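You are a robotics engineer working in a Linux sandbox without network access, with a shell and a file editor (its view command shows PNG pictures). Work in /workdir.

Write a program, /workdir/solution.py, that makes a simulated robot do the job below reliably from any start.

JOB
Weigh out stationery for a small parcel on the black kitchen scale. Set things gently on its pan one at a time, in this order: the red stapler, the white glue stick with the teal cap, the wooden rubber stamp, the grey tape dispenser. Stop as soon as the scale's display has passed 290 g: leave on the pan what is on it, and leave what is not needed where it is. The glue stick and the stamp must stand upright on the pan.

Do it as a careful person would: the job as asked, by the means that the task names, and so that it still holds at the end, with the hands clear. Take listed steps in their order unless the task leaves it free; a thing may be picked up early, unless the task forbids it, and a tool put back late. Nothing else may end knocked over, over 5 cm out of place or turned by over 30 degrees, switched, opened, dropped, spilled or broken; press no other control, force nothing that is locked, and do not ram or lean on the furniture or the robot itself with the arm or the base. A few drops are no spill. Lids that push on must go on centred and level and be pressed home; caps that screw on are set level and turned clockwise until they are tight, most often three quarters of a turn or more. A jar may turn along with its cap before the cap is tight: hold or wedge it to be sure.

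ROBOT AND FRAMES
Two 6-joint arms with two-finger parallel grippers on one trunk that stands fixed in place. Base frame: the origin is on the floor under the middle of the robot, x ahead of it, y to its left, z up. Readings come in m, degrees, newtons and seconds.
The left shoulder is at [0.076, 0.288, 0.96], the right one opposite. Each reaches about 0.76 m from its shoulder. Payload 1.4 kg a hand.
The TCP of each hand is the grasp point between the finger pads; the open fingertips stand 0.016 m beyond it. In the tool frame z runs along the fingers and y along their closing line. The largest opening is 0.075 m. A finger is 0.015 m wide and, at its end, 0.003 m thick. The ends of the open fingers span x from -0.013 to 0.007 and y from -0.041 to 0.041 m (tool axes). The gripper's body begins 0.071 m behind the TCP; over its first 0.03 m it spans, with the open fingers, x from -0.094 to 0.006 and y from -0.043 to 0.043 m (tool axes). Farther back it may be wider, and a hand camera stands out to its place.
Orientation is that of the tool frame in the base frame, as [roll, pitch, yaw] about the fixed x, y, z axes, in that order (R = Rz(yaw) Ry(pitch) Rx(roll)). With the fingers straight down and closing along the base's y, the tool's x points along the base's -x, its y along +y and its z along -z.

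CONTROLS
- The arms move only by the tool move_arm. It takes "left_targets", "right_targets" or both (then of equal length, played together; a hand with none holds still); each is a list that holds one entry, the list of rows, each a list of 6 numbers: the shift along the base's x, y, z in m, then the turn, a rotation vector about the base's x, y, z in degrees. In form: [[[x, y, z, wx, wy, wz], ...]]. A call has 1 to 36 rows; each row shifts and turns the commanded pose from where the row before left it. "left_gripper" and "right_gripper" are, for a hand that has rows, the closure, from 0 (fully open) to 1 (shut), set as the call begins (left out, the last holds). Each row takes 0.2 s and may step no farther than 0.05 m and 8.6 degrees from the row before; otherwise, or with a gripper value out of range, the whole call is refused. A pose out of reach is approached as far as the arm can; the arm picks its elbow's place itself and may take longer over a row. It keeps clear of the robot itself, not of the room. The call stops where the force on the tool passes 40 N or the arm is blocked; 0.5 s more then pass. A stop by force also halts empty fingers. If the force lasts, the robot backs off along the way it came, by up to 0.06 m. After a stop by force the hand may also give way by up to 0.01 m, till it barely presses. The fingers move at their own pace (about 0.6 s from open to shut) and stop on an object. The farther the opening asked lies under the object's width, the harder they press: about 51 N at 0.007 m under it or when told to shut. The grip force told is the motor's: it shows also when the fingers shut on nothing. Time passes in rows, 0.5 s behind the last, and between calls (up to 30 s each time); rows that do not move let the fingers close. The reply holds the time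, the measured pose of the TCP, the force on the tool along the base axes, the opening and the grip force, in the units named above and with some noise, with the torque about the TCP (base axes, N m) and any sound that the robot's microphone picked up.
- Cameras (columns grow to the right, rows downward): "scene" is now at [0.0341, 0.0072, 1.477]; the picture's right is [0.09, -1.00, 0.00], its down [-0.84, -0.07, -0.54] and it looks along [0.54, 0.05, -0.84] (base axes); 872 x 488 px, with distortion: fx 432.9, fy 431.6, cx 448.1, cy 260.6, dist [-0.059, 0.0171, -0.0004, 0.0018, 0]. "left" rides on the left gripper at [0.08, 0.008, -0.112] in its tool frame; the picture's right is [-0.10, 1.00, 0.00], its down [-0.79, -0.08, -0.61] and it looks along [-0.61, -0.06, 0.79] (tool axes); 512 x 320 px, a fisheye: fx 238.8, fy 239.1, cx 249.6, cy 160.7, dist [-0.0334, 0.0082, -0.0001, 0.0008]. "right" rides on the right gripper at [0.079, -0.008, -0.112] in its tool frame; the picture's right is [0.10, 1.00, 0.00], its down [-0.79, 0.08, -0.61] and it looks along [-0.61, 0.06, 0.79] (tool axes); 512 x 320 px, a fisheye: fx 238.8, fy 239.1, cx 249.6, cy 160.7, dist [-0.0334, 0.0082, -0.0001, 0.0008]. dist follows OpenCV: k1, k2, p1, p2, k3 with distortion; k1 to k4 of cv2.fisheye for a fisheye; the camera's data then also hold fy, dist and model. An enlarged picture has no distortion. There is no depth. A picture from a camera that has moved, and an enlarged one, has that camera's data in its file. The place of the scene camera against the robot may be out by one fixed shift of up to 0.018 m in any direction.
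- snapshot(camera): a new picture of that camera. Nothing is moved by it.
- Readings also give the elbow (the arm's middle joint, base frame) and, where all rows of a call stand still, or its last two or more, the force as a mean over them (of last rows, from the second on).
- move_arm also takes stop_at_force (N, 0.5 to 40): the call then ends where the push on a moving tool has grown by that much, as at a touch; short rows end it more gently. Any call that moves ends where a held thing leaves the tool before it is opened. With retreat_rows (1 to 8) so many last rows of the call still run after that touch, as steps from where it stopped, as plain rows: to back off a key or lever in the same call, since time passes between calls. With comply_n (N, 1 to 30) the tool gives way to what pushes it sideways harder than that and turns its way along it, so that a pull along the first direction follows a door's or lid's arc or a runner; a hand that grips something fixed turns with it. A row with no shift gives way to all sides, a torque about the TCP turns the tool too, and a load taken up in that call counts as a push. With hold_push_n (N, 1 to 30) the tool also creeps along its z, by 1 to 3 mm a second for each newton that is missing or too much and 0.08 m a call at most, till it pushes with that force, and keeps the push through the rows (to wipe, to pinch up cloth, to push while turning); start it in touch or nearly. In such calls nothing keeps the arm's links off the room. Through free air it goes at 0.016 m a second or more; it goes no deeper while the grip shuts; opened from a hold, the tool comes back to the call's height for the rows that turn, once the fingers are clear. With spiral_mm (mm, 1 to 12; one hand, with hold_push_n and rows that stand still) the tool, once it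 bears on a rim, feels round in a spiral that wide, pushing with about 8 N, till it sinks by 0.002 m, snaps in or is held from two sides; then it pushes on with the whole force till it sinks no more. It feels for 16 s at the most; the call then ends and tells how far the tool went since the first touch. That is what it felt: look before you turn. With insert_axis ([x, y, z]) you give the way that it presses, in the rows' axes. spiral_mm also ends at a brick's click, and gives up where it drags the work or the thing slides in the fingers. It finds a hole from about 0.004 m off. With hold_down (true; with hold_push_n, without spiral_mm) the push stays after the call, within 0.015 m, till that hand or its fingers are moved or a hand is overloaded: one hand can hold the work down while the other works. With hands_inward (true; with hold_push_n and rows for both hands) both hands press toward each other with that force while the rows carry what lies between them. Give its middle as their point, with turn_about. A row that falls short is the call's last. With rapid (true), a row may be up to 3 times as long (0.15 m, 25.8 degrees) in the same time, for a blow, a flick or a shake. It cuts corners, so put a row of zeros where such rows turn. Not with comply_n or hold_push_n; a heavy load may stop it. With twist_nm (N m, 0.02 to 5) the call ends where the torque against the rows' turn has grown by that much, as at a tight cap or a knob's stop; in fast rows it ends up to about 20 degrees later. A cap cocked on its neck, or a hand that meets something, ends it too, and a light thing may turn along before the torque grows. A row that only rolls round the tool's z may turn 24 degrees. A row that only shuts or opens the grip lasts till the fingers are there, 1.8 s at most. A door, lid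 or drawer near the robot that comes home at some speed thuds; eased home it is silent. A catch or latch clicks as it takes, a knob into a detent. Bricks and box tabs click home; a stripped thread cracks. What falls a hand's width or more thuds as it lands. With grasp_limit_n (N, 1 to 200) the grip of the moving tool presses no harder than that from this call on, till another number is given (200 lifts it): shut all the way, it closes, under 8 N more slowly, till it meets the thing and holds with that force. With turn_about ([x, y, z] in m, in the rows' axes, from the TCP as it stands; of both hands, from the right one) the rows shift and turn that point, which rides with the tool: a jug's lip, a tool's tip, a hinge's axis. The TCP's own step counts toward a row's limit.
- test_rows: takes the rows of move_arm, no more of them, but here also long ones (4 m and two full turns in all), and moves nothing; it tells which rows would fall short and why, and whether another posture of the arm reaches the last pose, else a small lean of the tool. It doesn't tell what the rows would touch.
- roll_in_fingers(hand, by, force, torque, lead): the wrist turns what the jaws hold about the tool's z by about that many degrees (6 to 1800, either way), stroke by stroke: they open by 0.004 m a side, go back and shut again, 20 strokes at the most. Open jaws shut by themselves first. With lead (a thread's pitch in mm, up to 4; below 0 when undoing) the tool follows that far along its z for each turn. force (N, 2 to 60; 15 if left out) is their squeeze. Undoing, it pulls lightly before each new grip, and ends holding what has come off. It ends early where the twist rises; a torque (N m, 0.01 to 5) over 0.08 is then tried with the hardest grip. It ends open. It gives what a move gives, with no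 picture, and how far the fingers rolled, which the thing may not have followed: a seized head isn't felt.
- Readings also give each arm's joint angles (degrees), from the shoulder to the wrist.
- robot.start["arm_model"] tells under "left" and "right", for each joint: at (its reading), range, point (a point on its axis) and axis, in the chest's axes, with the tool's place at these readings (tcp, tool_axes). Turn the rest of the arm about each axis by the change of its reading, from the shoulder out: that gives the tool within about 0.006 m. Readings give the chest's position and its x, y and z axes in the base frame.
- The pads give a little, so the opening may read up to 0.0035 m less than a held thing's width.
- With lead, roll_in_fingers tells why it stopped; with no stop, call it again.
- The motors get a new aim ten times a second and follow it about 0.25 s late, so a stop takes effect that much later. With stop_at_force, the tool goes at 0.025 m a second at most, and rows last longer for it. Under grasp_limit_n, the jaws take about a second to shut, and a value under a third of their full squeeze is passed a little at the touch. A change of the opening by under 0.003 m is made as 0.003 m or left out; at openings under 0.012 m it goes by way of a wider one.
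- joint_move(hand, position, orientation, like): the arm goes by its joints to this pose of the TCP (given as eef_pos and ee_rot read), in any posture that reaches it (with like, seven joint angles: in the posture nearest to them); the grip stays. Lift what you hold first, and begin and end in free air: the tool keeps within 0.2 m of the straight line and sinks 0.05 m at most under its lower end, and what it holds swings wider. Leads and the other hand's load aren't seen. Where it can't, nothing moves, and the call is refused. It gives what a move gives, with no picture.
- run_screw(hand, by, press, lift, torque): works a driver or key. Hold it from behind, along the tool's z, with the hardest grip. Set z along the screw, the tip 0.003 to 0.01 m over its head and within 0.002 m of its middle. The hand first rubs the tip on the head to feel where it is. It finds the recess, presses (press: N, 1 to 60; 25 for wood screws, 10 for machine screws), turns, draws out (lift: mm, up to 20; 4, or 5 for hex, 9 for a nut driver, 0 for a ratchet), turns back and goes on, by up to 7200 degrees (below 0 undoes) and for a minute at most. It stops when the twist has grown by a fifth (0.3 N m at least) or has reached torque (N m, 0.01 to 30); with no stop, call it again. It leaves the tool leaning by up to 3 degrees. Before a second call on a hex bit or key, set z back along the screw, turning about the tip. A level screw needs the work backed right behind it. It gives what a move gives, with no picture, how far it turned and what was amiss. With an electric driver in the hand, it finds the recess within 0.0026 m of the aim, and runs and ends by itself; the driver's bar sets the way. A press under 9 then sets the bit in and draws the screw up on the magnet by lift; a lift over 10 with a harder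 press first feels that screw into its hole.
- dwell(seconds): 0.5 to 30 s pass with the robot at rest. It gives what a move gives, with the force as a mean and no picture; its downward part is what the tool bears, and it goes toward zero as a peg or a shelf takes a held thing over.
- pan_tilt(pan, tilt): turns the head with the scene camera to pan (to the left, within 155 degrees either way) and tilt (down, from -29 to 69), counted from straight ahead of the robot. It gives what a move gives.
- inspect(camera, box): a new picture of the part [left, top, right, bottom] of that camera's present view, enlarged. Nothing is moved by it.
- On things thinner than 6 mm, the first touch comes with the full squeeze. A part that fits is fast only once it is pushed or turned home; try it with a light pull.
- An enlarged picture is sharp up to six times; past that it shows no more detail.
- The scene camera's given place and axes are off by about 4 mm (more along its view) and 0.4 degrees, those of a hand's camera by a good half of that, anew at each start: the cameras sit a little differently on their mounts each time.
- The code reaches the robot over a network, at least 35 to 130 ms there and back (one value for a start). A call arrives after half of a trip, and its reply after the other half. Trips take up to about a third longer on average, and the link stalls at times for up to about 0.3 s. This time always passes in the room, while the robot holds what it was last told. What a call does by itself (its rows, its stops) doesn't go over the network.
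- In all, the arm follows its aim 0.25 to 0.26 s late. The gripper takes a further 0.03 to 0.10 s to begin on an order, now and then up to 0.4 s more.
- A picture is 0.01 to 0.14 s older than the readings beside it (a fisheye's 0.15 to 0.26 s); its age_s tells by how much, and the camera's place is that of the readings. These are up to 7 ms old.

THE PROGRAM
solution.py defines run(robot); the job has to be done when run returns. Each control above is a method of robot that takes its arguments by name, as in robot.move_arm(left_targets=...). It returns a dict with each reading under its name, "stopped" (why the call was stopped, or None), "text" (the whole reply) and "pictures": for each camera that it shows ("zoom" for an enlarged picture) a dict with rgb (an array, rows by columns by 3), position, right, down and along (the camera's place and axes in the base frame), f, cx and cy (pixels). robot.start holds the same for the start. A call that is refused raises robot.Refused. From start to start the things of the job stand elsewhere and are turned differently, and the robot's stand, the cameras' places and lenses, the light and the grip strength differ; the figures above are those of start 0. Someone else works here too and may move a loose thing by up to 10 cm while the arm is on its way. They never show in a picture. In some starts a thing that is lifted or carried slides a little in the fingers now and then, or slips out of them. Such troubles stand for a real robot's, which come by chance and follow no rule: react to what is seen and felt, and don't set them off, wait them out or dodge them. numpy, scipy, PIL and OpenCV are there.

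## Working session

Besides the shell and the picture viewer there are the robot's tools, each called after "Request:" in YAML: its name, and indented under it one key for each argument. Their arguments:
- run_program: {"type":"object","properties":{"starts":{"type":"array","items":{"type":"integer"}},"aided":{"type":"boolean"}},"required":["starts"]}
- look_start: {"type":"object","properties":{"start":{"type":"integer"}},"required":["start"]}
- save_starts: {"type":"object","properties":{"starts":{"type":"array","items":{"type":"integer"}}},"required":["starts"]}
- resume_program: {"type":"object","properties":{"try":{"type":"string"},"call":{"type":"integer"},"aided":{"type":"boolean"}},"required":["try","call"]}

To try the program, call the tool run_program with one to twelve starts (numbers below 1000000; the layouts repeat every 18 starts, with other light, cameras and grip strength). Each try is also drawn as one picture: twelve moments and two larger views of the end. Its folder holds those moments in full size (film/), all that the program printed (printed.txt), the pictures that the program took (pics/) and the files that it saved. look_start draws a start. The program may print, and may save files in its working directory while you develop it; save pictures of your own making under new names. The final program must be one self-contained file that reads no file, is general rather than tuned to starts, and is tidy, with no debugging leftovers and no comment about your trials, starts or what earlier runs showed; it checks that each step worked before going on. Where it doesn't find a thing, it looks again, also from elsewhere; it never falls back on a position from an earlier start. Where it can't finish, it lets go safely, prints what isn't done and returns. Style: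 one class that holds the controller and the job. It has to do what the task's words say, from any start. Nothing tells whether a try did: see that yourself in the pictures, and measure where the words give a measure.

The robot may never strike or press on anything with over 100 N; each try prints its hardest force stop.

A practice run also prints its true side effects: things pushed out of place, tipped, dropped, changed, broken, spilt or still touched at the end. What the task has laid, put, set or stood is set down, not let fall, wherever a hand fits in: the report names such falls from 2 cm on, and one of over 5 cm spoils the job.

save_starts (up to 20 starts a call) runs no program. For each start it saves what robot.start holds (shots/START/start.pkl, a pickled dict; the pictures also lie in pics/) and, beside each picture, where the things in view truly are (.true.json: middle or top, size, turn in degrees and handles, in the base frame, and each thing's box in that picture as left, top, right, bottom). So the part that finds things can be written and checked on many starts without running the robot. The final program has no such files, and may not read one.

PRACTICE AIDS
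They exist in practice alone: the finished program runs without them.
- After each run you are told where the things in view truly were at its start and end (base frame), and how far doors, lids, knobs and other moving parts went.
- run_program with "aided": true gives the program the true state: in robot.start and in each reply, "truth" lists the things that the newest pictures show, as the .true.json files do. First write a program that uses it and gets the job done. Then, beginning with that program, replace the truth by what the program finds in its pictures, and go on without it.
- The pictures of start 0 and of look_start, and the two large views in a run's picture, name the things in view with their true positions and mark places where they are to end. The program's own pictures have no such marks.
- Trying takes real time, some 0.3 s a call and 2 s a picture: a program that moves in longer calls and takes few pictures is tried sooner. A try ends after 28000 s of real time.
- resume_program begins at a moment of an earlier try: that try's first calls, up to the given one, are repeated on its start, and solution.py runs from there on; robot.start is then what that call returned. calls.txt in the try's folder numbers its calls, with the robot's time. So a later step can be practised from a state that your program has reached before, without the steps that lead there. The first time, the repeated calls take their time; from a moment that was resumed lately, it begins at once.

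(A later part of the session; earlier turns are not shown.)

```bash
cd /workdir; ls; wc -l src/*.py solution.py; cat src/head.py
```

```text
build.sh
dev
pics
runs
shots
solution.py
src
start0
   685 src/cls.py
    94 src/debug.py
   233 src/geom.py
   231 src/geom_v1.py
   638 src/head.py
    57 src/inject.py
  1323 src/main.py
   466 src/main_v0.py
     6 src/plots.py
  1323 solution.py
  5056 total
"""Weigh out stationery on a kitchen scale until its display has passed the limit.

Each round parks the hands, checks where everything is, reads the display, and fetches the
next thing or one that is amiss. Things are found by fitting their outlines to the pictures.
The scale, as the head camera sees it, fixes the world frame; each arm learns its own errors
by looking at the scale.
"""
from itertools import chain

import cv2
import numpy as np
from scipy.linalg import block_diag
from scipy.ndimage import gaussian_filter1d, maximum_filter1d
from scipy.spatial.transform import Rotation

# ---------------------------------------------------------------- geometry
# A pose is a 4 x 4 matrix. A step is a shift and a rotation vector (m, rad)
# along the base axes, about the pose's own origin. Most helpers take stacks.

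UP = np.array([0.0, 0.0, 1.0])


def pose(position=(0, 0, 0), rotation=np.eye(3)):
    position = np.asarray(position, float)
    result = np.zeros(np.broadcast_shapes(position.shape[:-1], rotation.shape[:-2]) + (4, 4))
    result[..., :3, :3], result[..., :3, 3], result[..., 3, 3] = rotation, position, 1
    return result


def turn(axes, degrees):
    degrees = np.asarray(degrees, float)
    if len(axes) == 1 and degrees.ndim:
        degrees = degrees[:, None]
    return Rotation.from_euler(axes, degrees, degrees=True).as_matrix()


def pointing(heading, tilt):
    """Tool orientation with the fingers down, tipped forward by tilt toward heading (degrees)."""
    return turn('z', heading) @ turn('y', 180 - np.asarray(tilt))


def inverse(T):
    back = np.swapaxes(T[..., :3, :3], -1, -2)
    return pose(-(back @ T[..., :3, 3:])[..., 0], back)


def apply(T, points):
    return np.asarray(points) @ np.swapaxes(T[..., :3, :3], -1, -2) + T[..., None, :3, 3]


def stepped(T, step):
    return pose(T[..., :3, 3] + step[..., :3], Rotation.from_rotvec(step[..., 3:]).as_matrix() @ T[..., :3, :3])


def step_between(A, B):
    rotation = Rotation.from_matrix(B[..., :3, :3] @ np.swapaxes(A[..., :3, :3], -1, -2))
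    return np.concatenate([B[..., :3, 3] - A[..., :3, 3], rotation.as_rotvec()], axis=-1)


def apart(A, B):
    """One figure (m) for how far two poses differ; a degree counts as 1.3 mm."""
    return np.linalg.norm(step_between(A, B) * [1, 1, 1, 0.075, 0.075, 0.075], axis=-1)


def raised(T, height):
    return pose(T[..., :3, 3] + np.multiply.outer(height, UP), T[..., :3, :3])


def drawn_back(tool):
    """Where a tool backs away to, on the level, if one of its fingers is under the other."""
    distance = np.where(abs(tool[..., 2, 1:2]) > 0.7, 0.07, 0)
    return pose(tool[..., :3, 3] - distance * unit(tool[..., :3, 2] * [1, 1, 0]), tool[..., :3, :3])


def lean(T):
    """Degrees by which a pose's z leans from the vertical."""
    return np.degrees(np.arccos(np.clip(T[..., 2, 2], -1, 1)))


def bearing(vector):
    return np.degrees(np.arctan2(vector[..., 1], vector[..., 0]))


def unit(vector):
    return vector / (np.linalg.norm(vector, axis=-1, keepdims=True) + 1e-12)


def dot(a, b):
    return (a * b).sum(axis=-1)


def subdivided(path, pace):
    """A path of poses with so many put in between that no step is longer than pace (m)."""
    pieces = [path[:1]]
    for start, step in zip(path, step_between(path[:-1], path[1:])):
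        count = 1 + int(max(np.linalg.norm(step[:3]), 0.3 * np.linalg.norm(step[3:])) / pace)
        pieces.append(stepped(start, np.outer(np.arange(1, count + 1) / count, step)))
    return np.concatenate(pieces)


def as_rows(path):
    return (step_between(path[:-1], path[1:]) * np.r_[1, 1, 1, np.degrees([1, 1, 1])]).tolist()


def combinations(*values):
    return [grid.ravel() for grid in np.meshgrid(*values, indexing='ij')]


def spread(across, up, tilt, yaw):
    """Standard deviations of a step, from mm and degrees."""
    return np.r_[np.array([across, across, up]) / 1000, np.radians([tilt, tilt, yaw])]


# ------------------------------------------------------------------ shapes
# A shape is a list of convex parts, (colour, corner points), stacked along z; the first
# part has the colour that the thing is known by. The builders take millimetres.

def lathe(*profile):
    """Round part from (radius, height) pairs."""
    angle = np.radians(np.arange(0, 360, 15))
    return np.vstack([np.c_[r * np.cos(angle), r * np.sin(angle), np.full(24, z)] for r, z in profile]) / 1000


def slab(half_x, half_y, corner, *heights, x=0):
    """Part with a rounded rectangle for its plan."""
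    angle = np.radians([start + along for start in range(0, 360, 90) for along in (1, 23, 45, 67, 89)])
    rim = np.c_[np.cos(angle), np.sin(angle)]
    plan = corner * rim + np.sign(rim) * [half_x - corner, half_y - corner] + [x, 0]
    return np.vstack([np.c_[plan, np.full(20, z)] for z in heights]) / 1000


def loft(*sections):
    """Long part from (x, half width, bottom, top, radius of the upper corners) sections."""
    arc = np.radians([0, 30, 60, 90])
    half = np.vstack([np.c_[np.full(5, x), np.r_[w, w - r + r * np.cos(arc)], np.r_[low, top - r + r * np.sin(arc)]]
                      for x, w, low, top, r in sections])
    return np.vstack([half, half * [1, -1, 1]]) / 1000


def corners(shape):
    return np.vstack([points for _, points in shape])


def middle(shape):
    return (corners(shape).min(axis=0) + corners(shape).max(axis=0)) / 2


def resting(shape, T, floor):
    """T raised or lowered until the shape's lowest point is at the height floor."""
    return raised(T, floor - apply(T, corners(shape))[..., 2].min(axis=-1))


def lattice(shape):
    """Points at most 20 mm apart on the top and bottom of the box round a shape."""
    low, high = corners(shape).min(axis=0), corners(shape).max(axis=0)
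    counts = np.r_[np.ceil((high - low)[:2] / 0.02).astype(int) + 1, 2]
    return np.column_stack(combinations(*map(np.linspace, low, high, counts)))


def fingers(opening):
    tip = [(6.5, 0, 16), (6.5, 3.2, 16), (-6, 0, 15.5)]
    waist = [(7.5, 0, -10), (7.5, 6.4, -10), (-24.5, 0, -10)]
    root = [(7.5, 22.3, -49), (7.5, 24.5, -60), (7.5, 0, -60), (-58, 0, -60)]
    return [('dark', (np.array(part) / 1000 + [0, opening / 2, 0]) * [1, side, 1])
            for part in (tip + waist, waist + root) for side in (1, -1)]


PALM = slab(50, 43, 5, -101, -71, x=-44)
BALL = lathe((500, -850), (1000, 0), (500, 850))


def hand_spheres(opening):
    """Centres (tool frame) and radii of spheres that cover the hand and its camera."""
    finger = np.array([(3, 1, 12, 4), (-5, 1, 12, 4), (2, 2, -2, 5), (-13, 2, -2, 5), (0, 4, -20, 7), (-22, 4, -20, 8),
                       (-4, 10, -45, 13), (-34, 8, -45, 13), (-5, 12, -64, 14), (-48, 12, -64, 16)]) / 1000
    finger[:, 1] += opening / 2
    body = np.array([(-22, 20, -98, 30), (-66, 20, -98, 30), (-22, -20, -98, 30), (-66, -20, -98, 30),
                     (-44, 0, -150, 48), (42, 0, -135, 20), (87, 0, -121, 30)]) / 1000
    spheres = np.vstack([finger, finger * [1, -1, 1, 1], body])
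    return spheres[:, :3], spheres[:, 3]


def prism(points, yaw=0):
    """The upright eight-sided prism round some points: side normals, their distances, top."""
    angles = np.radians(yaw + np.arange(0, 360, 45))
    normals = np.array([np.cos(angles), np.sin(angles)])
    return normals, (points[:, :2] @ normals).max(axis=0), points[:, 2].max()


def clearance(points, radii, prisms):
    """Least gap between each set of spheres and the prisms."""
    least = np.full(points.shape[:-2], np.inf)
    for normals, distances, top in prisms:
        beside, above = (points[..., :2] @ normals - distances).max(axis=-1), points[..., 2] - top
        gap = np.where((beside > 0) & (above > 0), np.hypot(beside, above), np.maximum(beside, above))
        least = np.minimum(least, (gap - radii).min(axis=-1))
    return least


def lift_needed(points, radii, prisms, side_gap=0.013):
    """How far each set of spheres has to rise to pass over the prisms that it comes near."""
    most = np.full(points.shape[:-2], -np.inf)
    for normals, distances, top in prisms:
        beside = (points[..., :2] @ normals - distances).max(axis=-1) - radii
        most = np.maximum(most, np.where(beside < side_gap, top + radii - points[..., 2], -np.inf).max(axis=-1))
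    return most


def crowding(gap):
    """What a gap between the robot and its surroundings costs in a plan."""
    return np.where(gap > 0.007, (np.maximum(0.025 - gap, 0) / 0.008) ** 2, np.inf)


# ----------------------------------------------------------------- the job

LIMIT = 290
ORDER = ('stapler', 'glue stick', 'rubber stamp', 'tape dispenser')
SCALE = 'scale'
ROUNDS = 20     # of looking and fetching, the failed ones included
PATIENCE = 6    # failed rounds in a row

# The scale's frame: origin on the desk under its middle, x away from the display.
DISPLAY = [('light', slab(12, 30, 0, 19.5, x=-86))]
PAN_TOP = 0.018
PAN_MIDDLE, PAN_HALF = np.array([0.018, 0]), np.array([0.07, 0.073])

# A 'murky' part blends into its own shadow, so edges against it are not used.
SHAPES = {
    SCALE: [('dark', slab(109.5, 84.5, 19.5, 18)), *DISPLAY, ('murky', slab(107.5, 82.5, 19.5, 0))],
    'stapler': [('red', loft((-71.6, 6.8, 48.3, 56.8, 1.5), (-65, 15.5, 48.5, 57.4, 2), (-40, 17.8, 49.2, 60.9, 6.6),
                             (10, 17.8, 43.4, 55.4, 5), (60, 17, 34.9, 44.9, 6), (67.2, 15.5, 31.4, 42.9, 8.5))),
                (None, slab(75, 19, 8, 0, 12))],
    'glue stick': [('teal', lathe((12.6, 59.2), (12.7, 95.2), (11.5, 97))),
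                   ('light', lathe((12.4, 20.6), (12.4, 59.2))), (None, lathe((12.4, 16), (12.4, 20.6))),
                   ('light', lathe((11.6, 0), (11.6, 16)))],
    'rubber stamp': [('wood', lathe((7.6, 37), *((16.1 * np.cos(a), 62 + 16.1 * np.sin(a))
                                                 for a in np.radians([-25, -12, 0, 12, 25, 40, 55, 70, 85])))),
                     ('wood', lathe((8.5, 18), (7.6, 37))),
                     ('wood', np.vstack([slab(30.8, 14.9, 2.6, 6.7, 16.4), slab(29.1, 13.2, 2, 18)])),
                     (None, slab(29, 13.5, 1, 0, 6.7))],
    'tape dispenser': [('tape', loft(*((24.8 + 33.1 * np.cos(a), 9.6, 33, 38.4 + 33.1 * np.sin(a), 0)
                                       for a in np.radians(np.arange(0, 181, 15))))),
                       ('tape', loft((-68.3, 9.6, 55.8, 55.8, 0), (20, 9.6, 71.3, 71.3, 0))),
                       (None, slab(75, 29, 6, 0, 33))],
}

# How a thing may lie: turns about its x, then its y.
ATTITUDES = {SCALE: [(0, 0)], 'stapler': [(0, 0), (90, 0), (-90, 0)], 'glue stick': [(0, 0), (90, 0)],
             'rubber stamp': [(0, 0), (90, 0), (0, 112)], 'tape dispenser': [(0, 0)]}

# grip: where the fingers take it, and leeway: how far below that if it lies; width: across the grip;
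# force: of the grip (N); stands: it has a round grip and must end upright; swing: degrees by which it
# may turn against the pads; touch: grams that show it has landed; places: on the pan, roomy and tight.
HANDLING = {
    'stapler': dict(grip=(0, 0, 0.042), leeway=0, width=0.036, force=60, stands=False, swing=0.7, touch=100,
                    places=((0.02, -0.04), (0.018, -0.06))),
    'glue stick': dict(grip=(0, 0, 0.072), leeway=0.05, width=0.025, force=35, stands=True, swing=0.7, touch=15,
                       places=((0.055, 0.03), (-0.042, -0.01))),
    'rubber stamp': dict(grip=(0, 0, 0.061), leeway=0, width=0.032, force=35, stands=True, swing=3, touch=15,
                         places=((-0.005, 0.036), (0.058, -0.01))),
    'tape dispenser': dict(grip=(0, 0, 0.024), leeway=0, width=0.058, force=60, stands=False, swing=0.7, touch=250,
                           places=((0.018, 0.06), (0.018, 0.06))),
}

# A long thing on its side is taken lightly by its upper half, rolled up to such a lean, and let down on its base.
ON_SIDE = dict(width=0.048, force=25)
RIGHTING_LEANS = (25, 32)


def on_side(name, T):
    return not HANDLING[name]['stands'] and lean(T) > 45


def grip_point(name, T):
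    """Where to take a thing that lies as T says, in its own frame."""
    return middle(SHAPES[name]) + 0.01 * T[2, :3] if on_side(name, T) else np.array(HANDLING[name]['grip'])


def grasps_of(name, T):
    """Tool poses that take a thing with a level closing line, and how awkward each is."""
    stands = HANDLING[name]['stands']
    if stands and lean(T) < 30:
        headings, leeways = np.arange(-180, 180, 15), 0
    else:
        headings = bearing(T[:3, 2 if stands else 0]) + np.array([0, 180])
        leeways = np.unique(np.linspace(0, HANDLING[name]['leeway'], 3))
    tilts = np.arange(-15, 36, 5) if on_side(name, T) else np.arange(-60, 61, 5)
    heading, tilt, short, leeway = combinations(headings, tilts, (0, 0.005, 0.009), leeways)
    rotations = pointing(heading, tilt)
    grips = apply(T, grip_point(name, T) - np.outer(leeway, UP))
    grasps = pose(grips - short[:, None] * rotations[..., 2], rotations)
    return grasps, ((tilt - 22) / 20) ** 2 + short / 0.003 + leeway / 0.025


def on_pan(name, T, slack):
    """Whether a thing at T, in the scale's frame, lies well on the pan."""
    shape, overhang = SHAPES[name], 0 if HANDLING[name]['stands'] else np.array([0.012, 0.006])
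    centre, rim = (abs(apply(T, points)[..., :2] - PAN_MIDDLE) - slack for points in ([middle(shape)], lattice(shape)))
    return (centre < PAN_HALF - 0.012).all(axis=(-2, -1)) & (rim < PAN_HALF + overhang).all(axis=(-2, -1))


# --------------------------------------------------------------- the robot

HANDS = {'left': 1, 'right': -1}
FULL_OPENING = 0.075
BODY = [prism(slab(155, 450, 0, 865))] + [prism(lathe((60, 1000)) + [0.06, 0.3 * side, 0]) for side in (1, -1)]
HEAD_POSES = ((-10, 58), (25, 55), (-35, 55))
USUAL_DESK_HEIGHT = 0.75
WORK_AREA = np.array([(0.2, -0.62), (0.74, 0.5)])
TRAVEL_HEIGHT = 0.16    # of the empty hand over the desk, clear of everything on it
CARRY_HEIGHT = 0.018    # of a carried thing over what it passes: low, should it slip out
STAGE = 10              # waypoints between two looks at a carried thing
LEAST_BEND = 12         # of the elbow, in degrees
DRAG = np.radians([0.1, 0.52, 0.32, 0.28, 0.2, 0.2])    # by which friction makes each joint trail its command

# The arms' errors: an offset of each joint, a shift of the whole arm, and a rest that goes with the posture.
OFFSET_VARIANCE = np.r_[np.full(6, np.radians(3)), np.full(3, 0.01)] ** 2
REST_VARIANCE = spread(3, 3, 0.4, 0.4) ** 2


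def posture(arm, T):
    """Angles, points and axes of the six joints that put the tool at T."""
    wrist, finger = apply(T, [arm['wrist']])[..., 0, :], T[..., :3, 2]
    out = unit((wrist - arm['base']) * [1, 1, 0])
    side = np.cross(UP, out)
    link = unit(finger - side * dot(finger, side)[..., None])
< truncated lines 347-388 >
...n('z', np.degrees(roll) + 180)
    return pose(arm['base'] + np.c_[out * np.cos(yaw), out * np.sin(yaw), up] - rotations @ arm['wrist'], rotations)


def error_modes(arm, T):
    """Joint angles at T, and the tool's steps for an offset of each joint and a shift of the whole arm."""
    angles, points, axes = posture(arm, T)
    modes = np.concatenate([np.cross(axes, T[..., None, :3, 3] - points), axes], axis=-1)
    shifts = np.broadcast_to(np.eye(3, 6), modes.shape[:-2] + (3, 6))
    return wrapped(angles - arm['middle']), np.concatenate([modes, shifts], axis=-2)


def likeness(angles, others):
    """How alike the remaining errors of two postures are."""
    return np.exp(-0.5 * ((angles[..., None, :] - others) ** 2).sum(axis=-1) / 0.45 ** 2)


def explain(sightings):
    """Fits an arm's errors to sightings, each (angles, modes, error, covariance), leaving out those that clash."""
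    angles, modes, errors, covariances = map(np.array, zip(*sightings))
    modes = np.hstack(modes)
    precision = np.linalg.inv(modes.T * OFFSET_VARIANCE @ modes + block_diag(*covariances)
                              + np.kron(likeness(angles, angles), np.diag(REST_VARIANCE)))
    weights = (precision @ errors.ravel()).reshape(-1, 6)
    blocks = precision.reshape(len(weights), 6, -1, 6)
    surprises = [weight @ np.linalg.solve(blocks[k, :, k], weight) for k, weight in enumerate(weights)]
    if max(surprises) > 50 and len(sightings) > 1:
        return explain([sighting for k, sighting in enumerate(sightings) if k != np.argmax(surprises)])
    return dict(sightings=sightings, offsets=OFFSET_VARIANCE * (modes @ weights.ravel()), angles=angles,
                rests=REST_VARIANCE * weights)


# ---------------------------------------------------------------- pictures

# hue and its tolerance, least saturation, and the mix of linear R, G, B that is high inside
COLOURS = {'red': (0, 15, 0.33, (1, -1, 0)), 'teal': (186, 25, 0.25, (-1, 0.5, 0.5)),
           'wood': (30, 11, 0.28, (1, 0, -1)), 'tape': (51, 10, 0.22, (0, 1, -1))}


def desk_white(rgb):
    """Colour of the bright, neutral surface that fills much of a picture."""
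    some = rgb[::4, ::4].reshape(-1, 3).astype(np.float32)
    some = some[np.ptp(some, axis=1) <= 0.3 * some.max(axis=1)]
    return np.median(some[some.sum(axis=1) >= np.percentile(some.sum(axis=1), 70)], axis=0)


def layers(rgb, white):
    """For each colour, a picture of two channels: its tone and its mask."""
    balanced = rgb.astype(np.float32) / white
    linear = balanced ** 2.2
    hue, saturation, value = cv2.split(cv2.cvtColor(cv2.GaussianBlur(balanced, (0, 0), 1), cv2.COLOR_RGB2HSV))
    grey = linear.mean(axis=2)
    found = {'dark': (-grey, (value < 0.58) & (value < 1.08 * cv2.GaussianBlur(value, (0, 0), 4))),
             'light': (linear.min(axis=2), value * (1 - saturation) > 0.47)}
    for colour, (usual, tolerance, least, mix) in COLOURS.items():
        mask = (abs((hue - usual + 180) % 360 - 180) < tolerance) & (saturation > least) & (saturation * value > 0.07)
        found[colour] = (linear @ np.float32(mix), mask)
    return {colour: np.dstack([tone, cv2.GaussianBlur(mask.astype(np.float32), (0, 0), 0.8)])
            for colour, (tone, mask) in found.items()}


def camera_pose(picture):
    axes = np.transpose([picture['right'], picture['down'], picture['along']])
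    return pose(picture['position'], Rotation.from_matrix(axes).as_matrix())


def box_round(lens, camera, points):
    """The box in a camera's own, distorted picture that holds some points."""
    local = apply(inverse(camera), points)
    off_axis = np.linalg.norm(local[:, :2], axis=1, keepdims=True)
    radius = np.minimum(np.arctan2(off_axis, local[:, 2:]), 1.1)
    if lens.get('model') != 'fisheye':
        radius = np.tan(radius)
    pixels = unit(local[:, :2]) * radius * (1 + lens['dist'][0] * radius ** 2) * lens['f'] + [lens['cx'], lens['cy']]
    size = np.array(lens['rgb'].shape[1::-1])
    low = np.clip(pixels.min(axis=0), 0, size - 40)
    return np.r_[low, np.clip(pixels.max(axis=0), low + 39, size - 1)].astype(int).tolist()


def project(view, points):
    local = apply(inverse(view['camera']), points)
    return local[:, :2] / np.maximum(local[:, 2:], 0.01) * view['f'] + view['centre']


def sample(image, pixels):
    return cv2.remap(image, pixels.astype(np.float32), None, cv2.INTER_LINEAR, borderMode=cv2.BORDER_REPLICATE)


def paint(canvas, pixels, value):
    hull = cv2.convexHull(np.round(np.clip(pixels, -4000, 4000) * 4).astype(np.int32))
    cv2.fillConvexPoly(canvas, hull, value, shift=2)


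def behind(view, parts):
    """The view with the distance, for each pixel, up to which none of these convex parts is in the way."""
    free = np.full(view['rgb'].shape[:2], 9, np.float32)
    distances = [np.linalg.norm(points - view['camera'][:3, 3], axis=1).min() for points in parts]
    for k in np.argsort(distances)[::-1]:
        paint(free, project(view, parts[k]), distances[k])
    return dict(view, free=cv2.erode(free, np.ones((5, 5))))


def colour_spots(view, shape, floor):
    """The likeliest places of a shape in the work area, going by patches of its colour."""
    colour, points = shape[0]
    cell = 0.005
    x, y = np.mgrid[tuple(slice(low - 0.1, high + 0.1, cell) for low, high in WORK_AREA.T)]
    grid = np.stack([x, y, np.full_like(x, floor + points[:, 2].mean() / 2)], axis=-1)
    pixels = project(view, grid.reshape(-1, 3)).reshape(*x.shape, 2)
    shown = ((pixels > 0) & (pixels < view['rgb'].shape[1::-1])).all(axis=-1)
    mask = np.float32(sample(view['layers'][colour], pixels)[..., 1] * shown)
    size = 0.35 * np.median(np.ptp(points, axis=0)) / cell
    patches = cv2.GaussianBlur(mask, (0, 0), size) - cv2.GaussianBlur(mask, (0, 0), 2.5 * size)
    patches *= ((grid[..., :2] > WORK_AREA[0]) & (grid[..., :2] < WORK_AREA[1])).all(axis=-1)
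    peaks = (patches > 0.08) & (patches == cv2.dilate(patches, np.ones((15, 15))))
    return grid[peaks][np.argsort(-patches[peaks])[:4]]


def outline(view, shape, T):
    """Points along the colour edges that a shape shows: place, outward normal, colour, and whether in sight."""
    eye = apply(inverse(T), [view['camera'][:3, 3]])[0, 2]
    parts = sorted(shape, key=lambda part: -max(part[1][:, 2].min() - eye, eye - part[1][:, 2].max(), 0))
    labels = np.zeros(view['free'].shape, np.uint8)
    places, normals, owners = [], [], []
    for label, (colour, points) in enumerate(parts, 1):
        points = apply(T, points)
        pixels = project(view, points)
        paint(labels, pixels, label)
        if colour in view['layers']:
            first = cv2.convexHull(pixels.astype(np.float32), returnPoints=False).ravel()
            second = np.roll(first, -1)
            sides = pixels[second] - pixels[first]
            lengths = np.linalg.norm(sides, axis=1) + 1e-9
            ends = np.cumsum(lengths)
            at = np.arange(0.1, ends[-1], max(3, ends[-1] / 150))
            side = np.searchsorted(ends, at)
            share = ((ends[side] - at) / lengths[side])[:, None]
            places.append(points[first[side]] * share + points[second[side]] * (1 - share))
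            normals.append(sides[side, ::-1] * [1, -1] / lengths[side, None])
            owners.append(np.full(len(at), label))
    places, normals, owners = np.vstack(places), np.vstack(normals), np.concatenate(owners)
    pixels = project(view, places)
    limit = np.array(labels.shape[::-1]) - 1
    within, beyond = (np.clip(np.round(pixels + way * normals), 0, limit).astype(int).T for way in (-1.5, 2.5))
    colours = np.array([''] + [colour or '' for colour, _ in parts])
    ground = colours[labels[beyond[1], beyond[0]]]
    shown = (labels[within[1], within[0]] == owners) & (ground != colours[owners]) & (ground != 'murky')
    in_sight = (pixels > 4).all(axis=1) & (pixels < limit - 4).all(axis=1)
    in_sight &= np.linalg.norm(places - view['camera'][:3, 3], axis=1) < view['free'][beyond[1], beyond[0]]
    return places[shown], normals[shown], colours[owners][shown], in_sight[shown]


def edges(view, pixels, normals, colours, reach):
    """How far out along each normal its colour ends (pixels), and how clear that edge is (0 to 1)."""
    along = np.arange(-reach - 3, reach + 3.1, 0.5)
    offsets, clear = np.zeros(len(pixels)), np.zeros(len(pixels))
    for colour in np.unique(colours):
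        own = colours == colour
        profile = sample(view['layers'][colour], pixels[own, None] + along[:, None] * normals[own, None])
        drop = -gaussian_filter1d(profile[..., 0], 2, axis=1, order=1)
        mask = profile[..., 1]
        gate = np.maximum(mask[:, :-12], mask[:, 3:-9]) * (1 - np.minimum(mask[:, 9:-3], mask[:, 12:]))
        gate *= (drop[:, 6:-6] >= np.maximum(drop[:, 5:-7], drop[:, 7:-5]))
        contrast = drop[:, 6:-6] / (abs(profile[:, 6:-6, 0]) + 0.02)
        best = np.argmax(contrast * gate * np.exp(-0.5 * (along[6:-6] / reach) ** 2), axis=1)
        rows = np.arange(len(best))
        before, peak, after = (drop[rows, best + 6 + k] for k in (-1, 0, 1))
        fraction = np.clip(0.5 * (before - after) / np.minimum(before - 2 * peak + after, -1e-9), -1, 1)
        offsets[own] = along[best + 6] + 0.5 * fraction
        clear[own] = gate[rows, best] * np.clip(contrast[rows, best] / 0.12, 0, 1)
    return offsets, clear


def pixels_per_metre(view, T):
    return view['f'] / max(apply(inverse(view['camera']), [T[:3, 3]])[0, 2], 0.05)


def align(view, shape, T, reach):
    """Slides a shape over the picture by up to reach (m) onto its colours; gives a score and the pose."""
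    places, normals, colours, in_sight = outline(view, shape, T)
    if in_sight.sum() < 10:
        return 0, T
    scale = pixels_per_metre(view, T)
    pitch = max(1.5, reach * scale / 14)
    shifts = np.mgrid[-14:15, -14:15].reshape(2, -1).T * pitch
    pixels, score = project(view, places), np.zeros(len(shifts))
    for colour in np.unique(colours[in_sight]):
        own = in_sight & (colours == colour)
        spots, out = pixels[own] + shifts[:, None], normals[own] * (pitch + 1.5)
        layer = view['layers'][colour]
        score += (sample(layer, spots - out) - sample(layer, spots + out))[..., 1].sum(axis=1)
    best = np.argmax(score * (1 - 0.1 * np.linalg.norm(shifts, axis=1) / (14 * pitch)))
    return score[best] / len(places), pose(T[:3, 3] + view['camera'][:3, :2] @ shifts[best] / scale, T[:3, :3])


def fit(view, shape, T, expected, doubt):
    """Fits a shape's outline to the picture, starting at T, with the belief (expected, doubt).

    Gives the pose, the share of the outline that is visible, the share and the amount of that
    which match, and what the picture alone says: a step from the pose and its covariance.
    """
    scale = pixels_per_metre(view, T)
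    for reach in (12, 9, 6, 4, 3, 3):
        places, normals, colours, in_sight = outline(view, shape, T)
        if in_sight.sum() < 10:
            return dict(pose=T, visible=0, match=0, support=0)
        places, normals, colours = places[in_sight], normals[in_sight], colours[in_sight]
        offsets, clear = edges(view, project(view, places), normals, colours, reach)
        local = apply(inverse(view['camera']), places)
        slope = np.c_[normals, -(normals * local[:, :2]).sum(1) / local[:, 2]] * view['f'] / local[:, 2:]
        slope = slope @ view['camera'][:3, :3].T
        slope = np.c_[slope, np.cross(places - T[:3, 3], slope)]
        noise = np.hypot(0.4, 0.0003 * scale)
        step = np.zeros(6)
        for _ in range(5):
            misses = offsets - slope @ step
            weights = clear / (1 + (misses / (noise * reach / 3)) ** 2) * 25 / len(in_sight) / noise ** 2
            normal, pull = slope.T @ (slope * weights[:, None]), slope.T @ (weights * offsets)
            step = np.linalg.solve(normal + np.diag(doubt ** -2), pull + step_between(T, expected) / doubt ** 2)
        T = stepped(T, step)
    covariance = np.linalg.inv(normal + np.diag(spread(100, 100, 60, 60) ** -2))
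    hits = np.minimum(2 * clear, 1) * np.exp(-0.5 * (misses / (2 * noise)) ** 2)
    telling = colours == shape[0][0]
    return dict(pose=T, visible=in_sight.mean(), match=hits @ telling / (telling.sum() + 1), support=hits.sum(),
                step=covariance @ (pull - normal @ step), covariance=covariance)


def follow(view, shape, T, doubt, reach):
    """Fits a shape that is believed to be at T, or within reach (m) of it."""
    fits = [fit(view, shape, start, T, doubt) for start in (T, align(view, shape, T, reach)[1])]
    return fit(view, shape, max(fits, key=lambda seen: seen['support'])['pose'], T, doubt)


DIGITS = """
..+##+.. ..+##+.. ..####+. .+####+. ....##+. .######. ..+###+. +######+ .+####+. .+###+..
.+#####. .+###+.. .######. .######. ...+##+. .##++++. .+#####. +######+ .##++##. .#####+.
.##..##. .#++#+.. +##..##+ +##..##+ ...###+. .##..... .##..++. .....##. +##..+#+ +##..##.
+#+..+#+ .+.+#+.. .....##+ .....##+ ..+#+#+. +##+++.. +#+..... ....+#+. .##..+#+ +#+..+#+
+#+..+#+ ...+#+.. ....+##. ...++#+. .+#++#+. +#####+. +#+###+. ....##.. .+#++#+. +#+..##+
+#+..+#+ ...+#+.. ...+##+. ...###+. .##.+#+. +##++##+ +##++##+ ...+#+.. .+####+. .##++##+
+#+..+#+ ...+#+.. ..+##+.. ...++##+ +#+.+#+. .....+#+ +##..+#+ ...##... +##..+#+ .+###+#+
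+#+..+#+ ...+#+.. .+##+... .+...+#+ ######## .....+#+ +##..+#+ ..+##... +#+..+#+ .....+#+
.##..##. ...+#+.. .##+.... +#+..+#+ ++++###+ +#+..##+ .##..+#+ ..+#+... +#+..+#+ .++..##.
.+####+. .+#####+ +######+ .######+ ....+#+. +######. .+#####. ..##+... .##++##+ .#####+.
..+##+.. +######+ +######+ .+####+. ....+#+. .+###+.. ..+###+. ..+#+... .+####+. .+###+..
"""
GLYPHS = np.array([['.+#'.index(mark) for row in DIGITS.split()[digit::10] for mark in row] for digit in range(10)])


def read_number(face):
    """The number before the unit on a straightened display, or None where it isn't plain."""
    ink = (1 - face / np.maximum(cv2.blur(cv2.dilate(face, np.ones((21, 21))), (21, 21)), 1))[4:-4, 6:-6]
    solid = ink > 0.5 * np.percentile(ink, 98)
    columns = np.flatnonzero(solid.sum(axis=0) > 1)
    if len(columns) < 40:
        return None
    left, right = columns[0], columns[np.argmax(np.diff(columns))] + 1
    rows = np.flatnonzero(solid[:, left:right].sum(axis=1) > 1)
    if len(rows) < 30 or abs(left + columns[-1] - ink.shape[1]) > 16:
        return None
    height = rows[-1] + 1 - rows[0]
    count, margin = max(1, round((right - left) / (0.78 * height) + 0.12)), round(0.05 * height)
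    strip = ink[rows[0]:rows[-1] + 1, max(0, left - margin):right + margin]
    cells = np.hsplit(cv2.resize(strip, (8 * count, 11), interpolation=cv2.INTER_AREA), count)
    scores = np.corrcoef([cell.ravel() for cell in cells], GLYPHS)[:count, count:]
    second, best = np.sort(scores, axis=1)[:, -2:].T
    if not (best.min() > 0.78 and (best - second).min() > 0.07):
        return None
    return int(''.join(map(str, scores.argmax(axis=1))))
```

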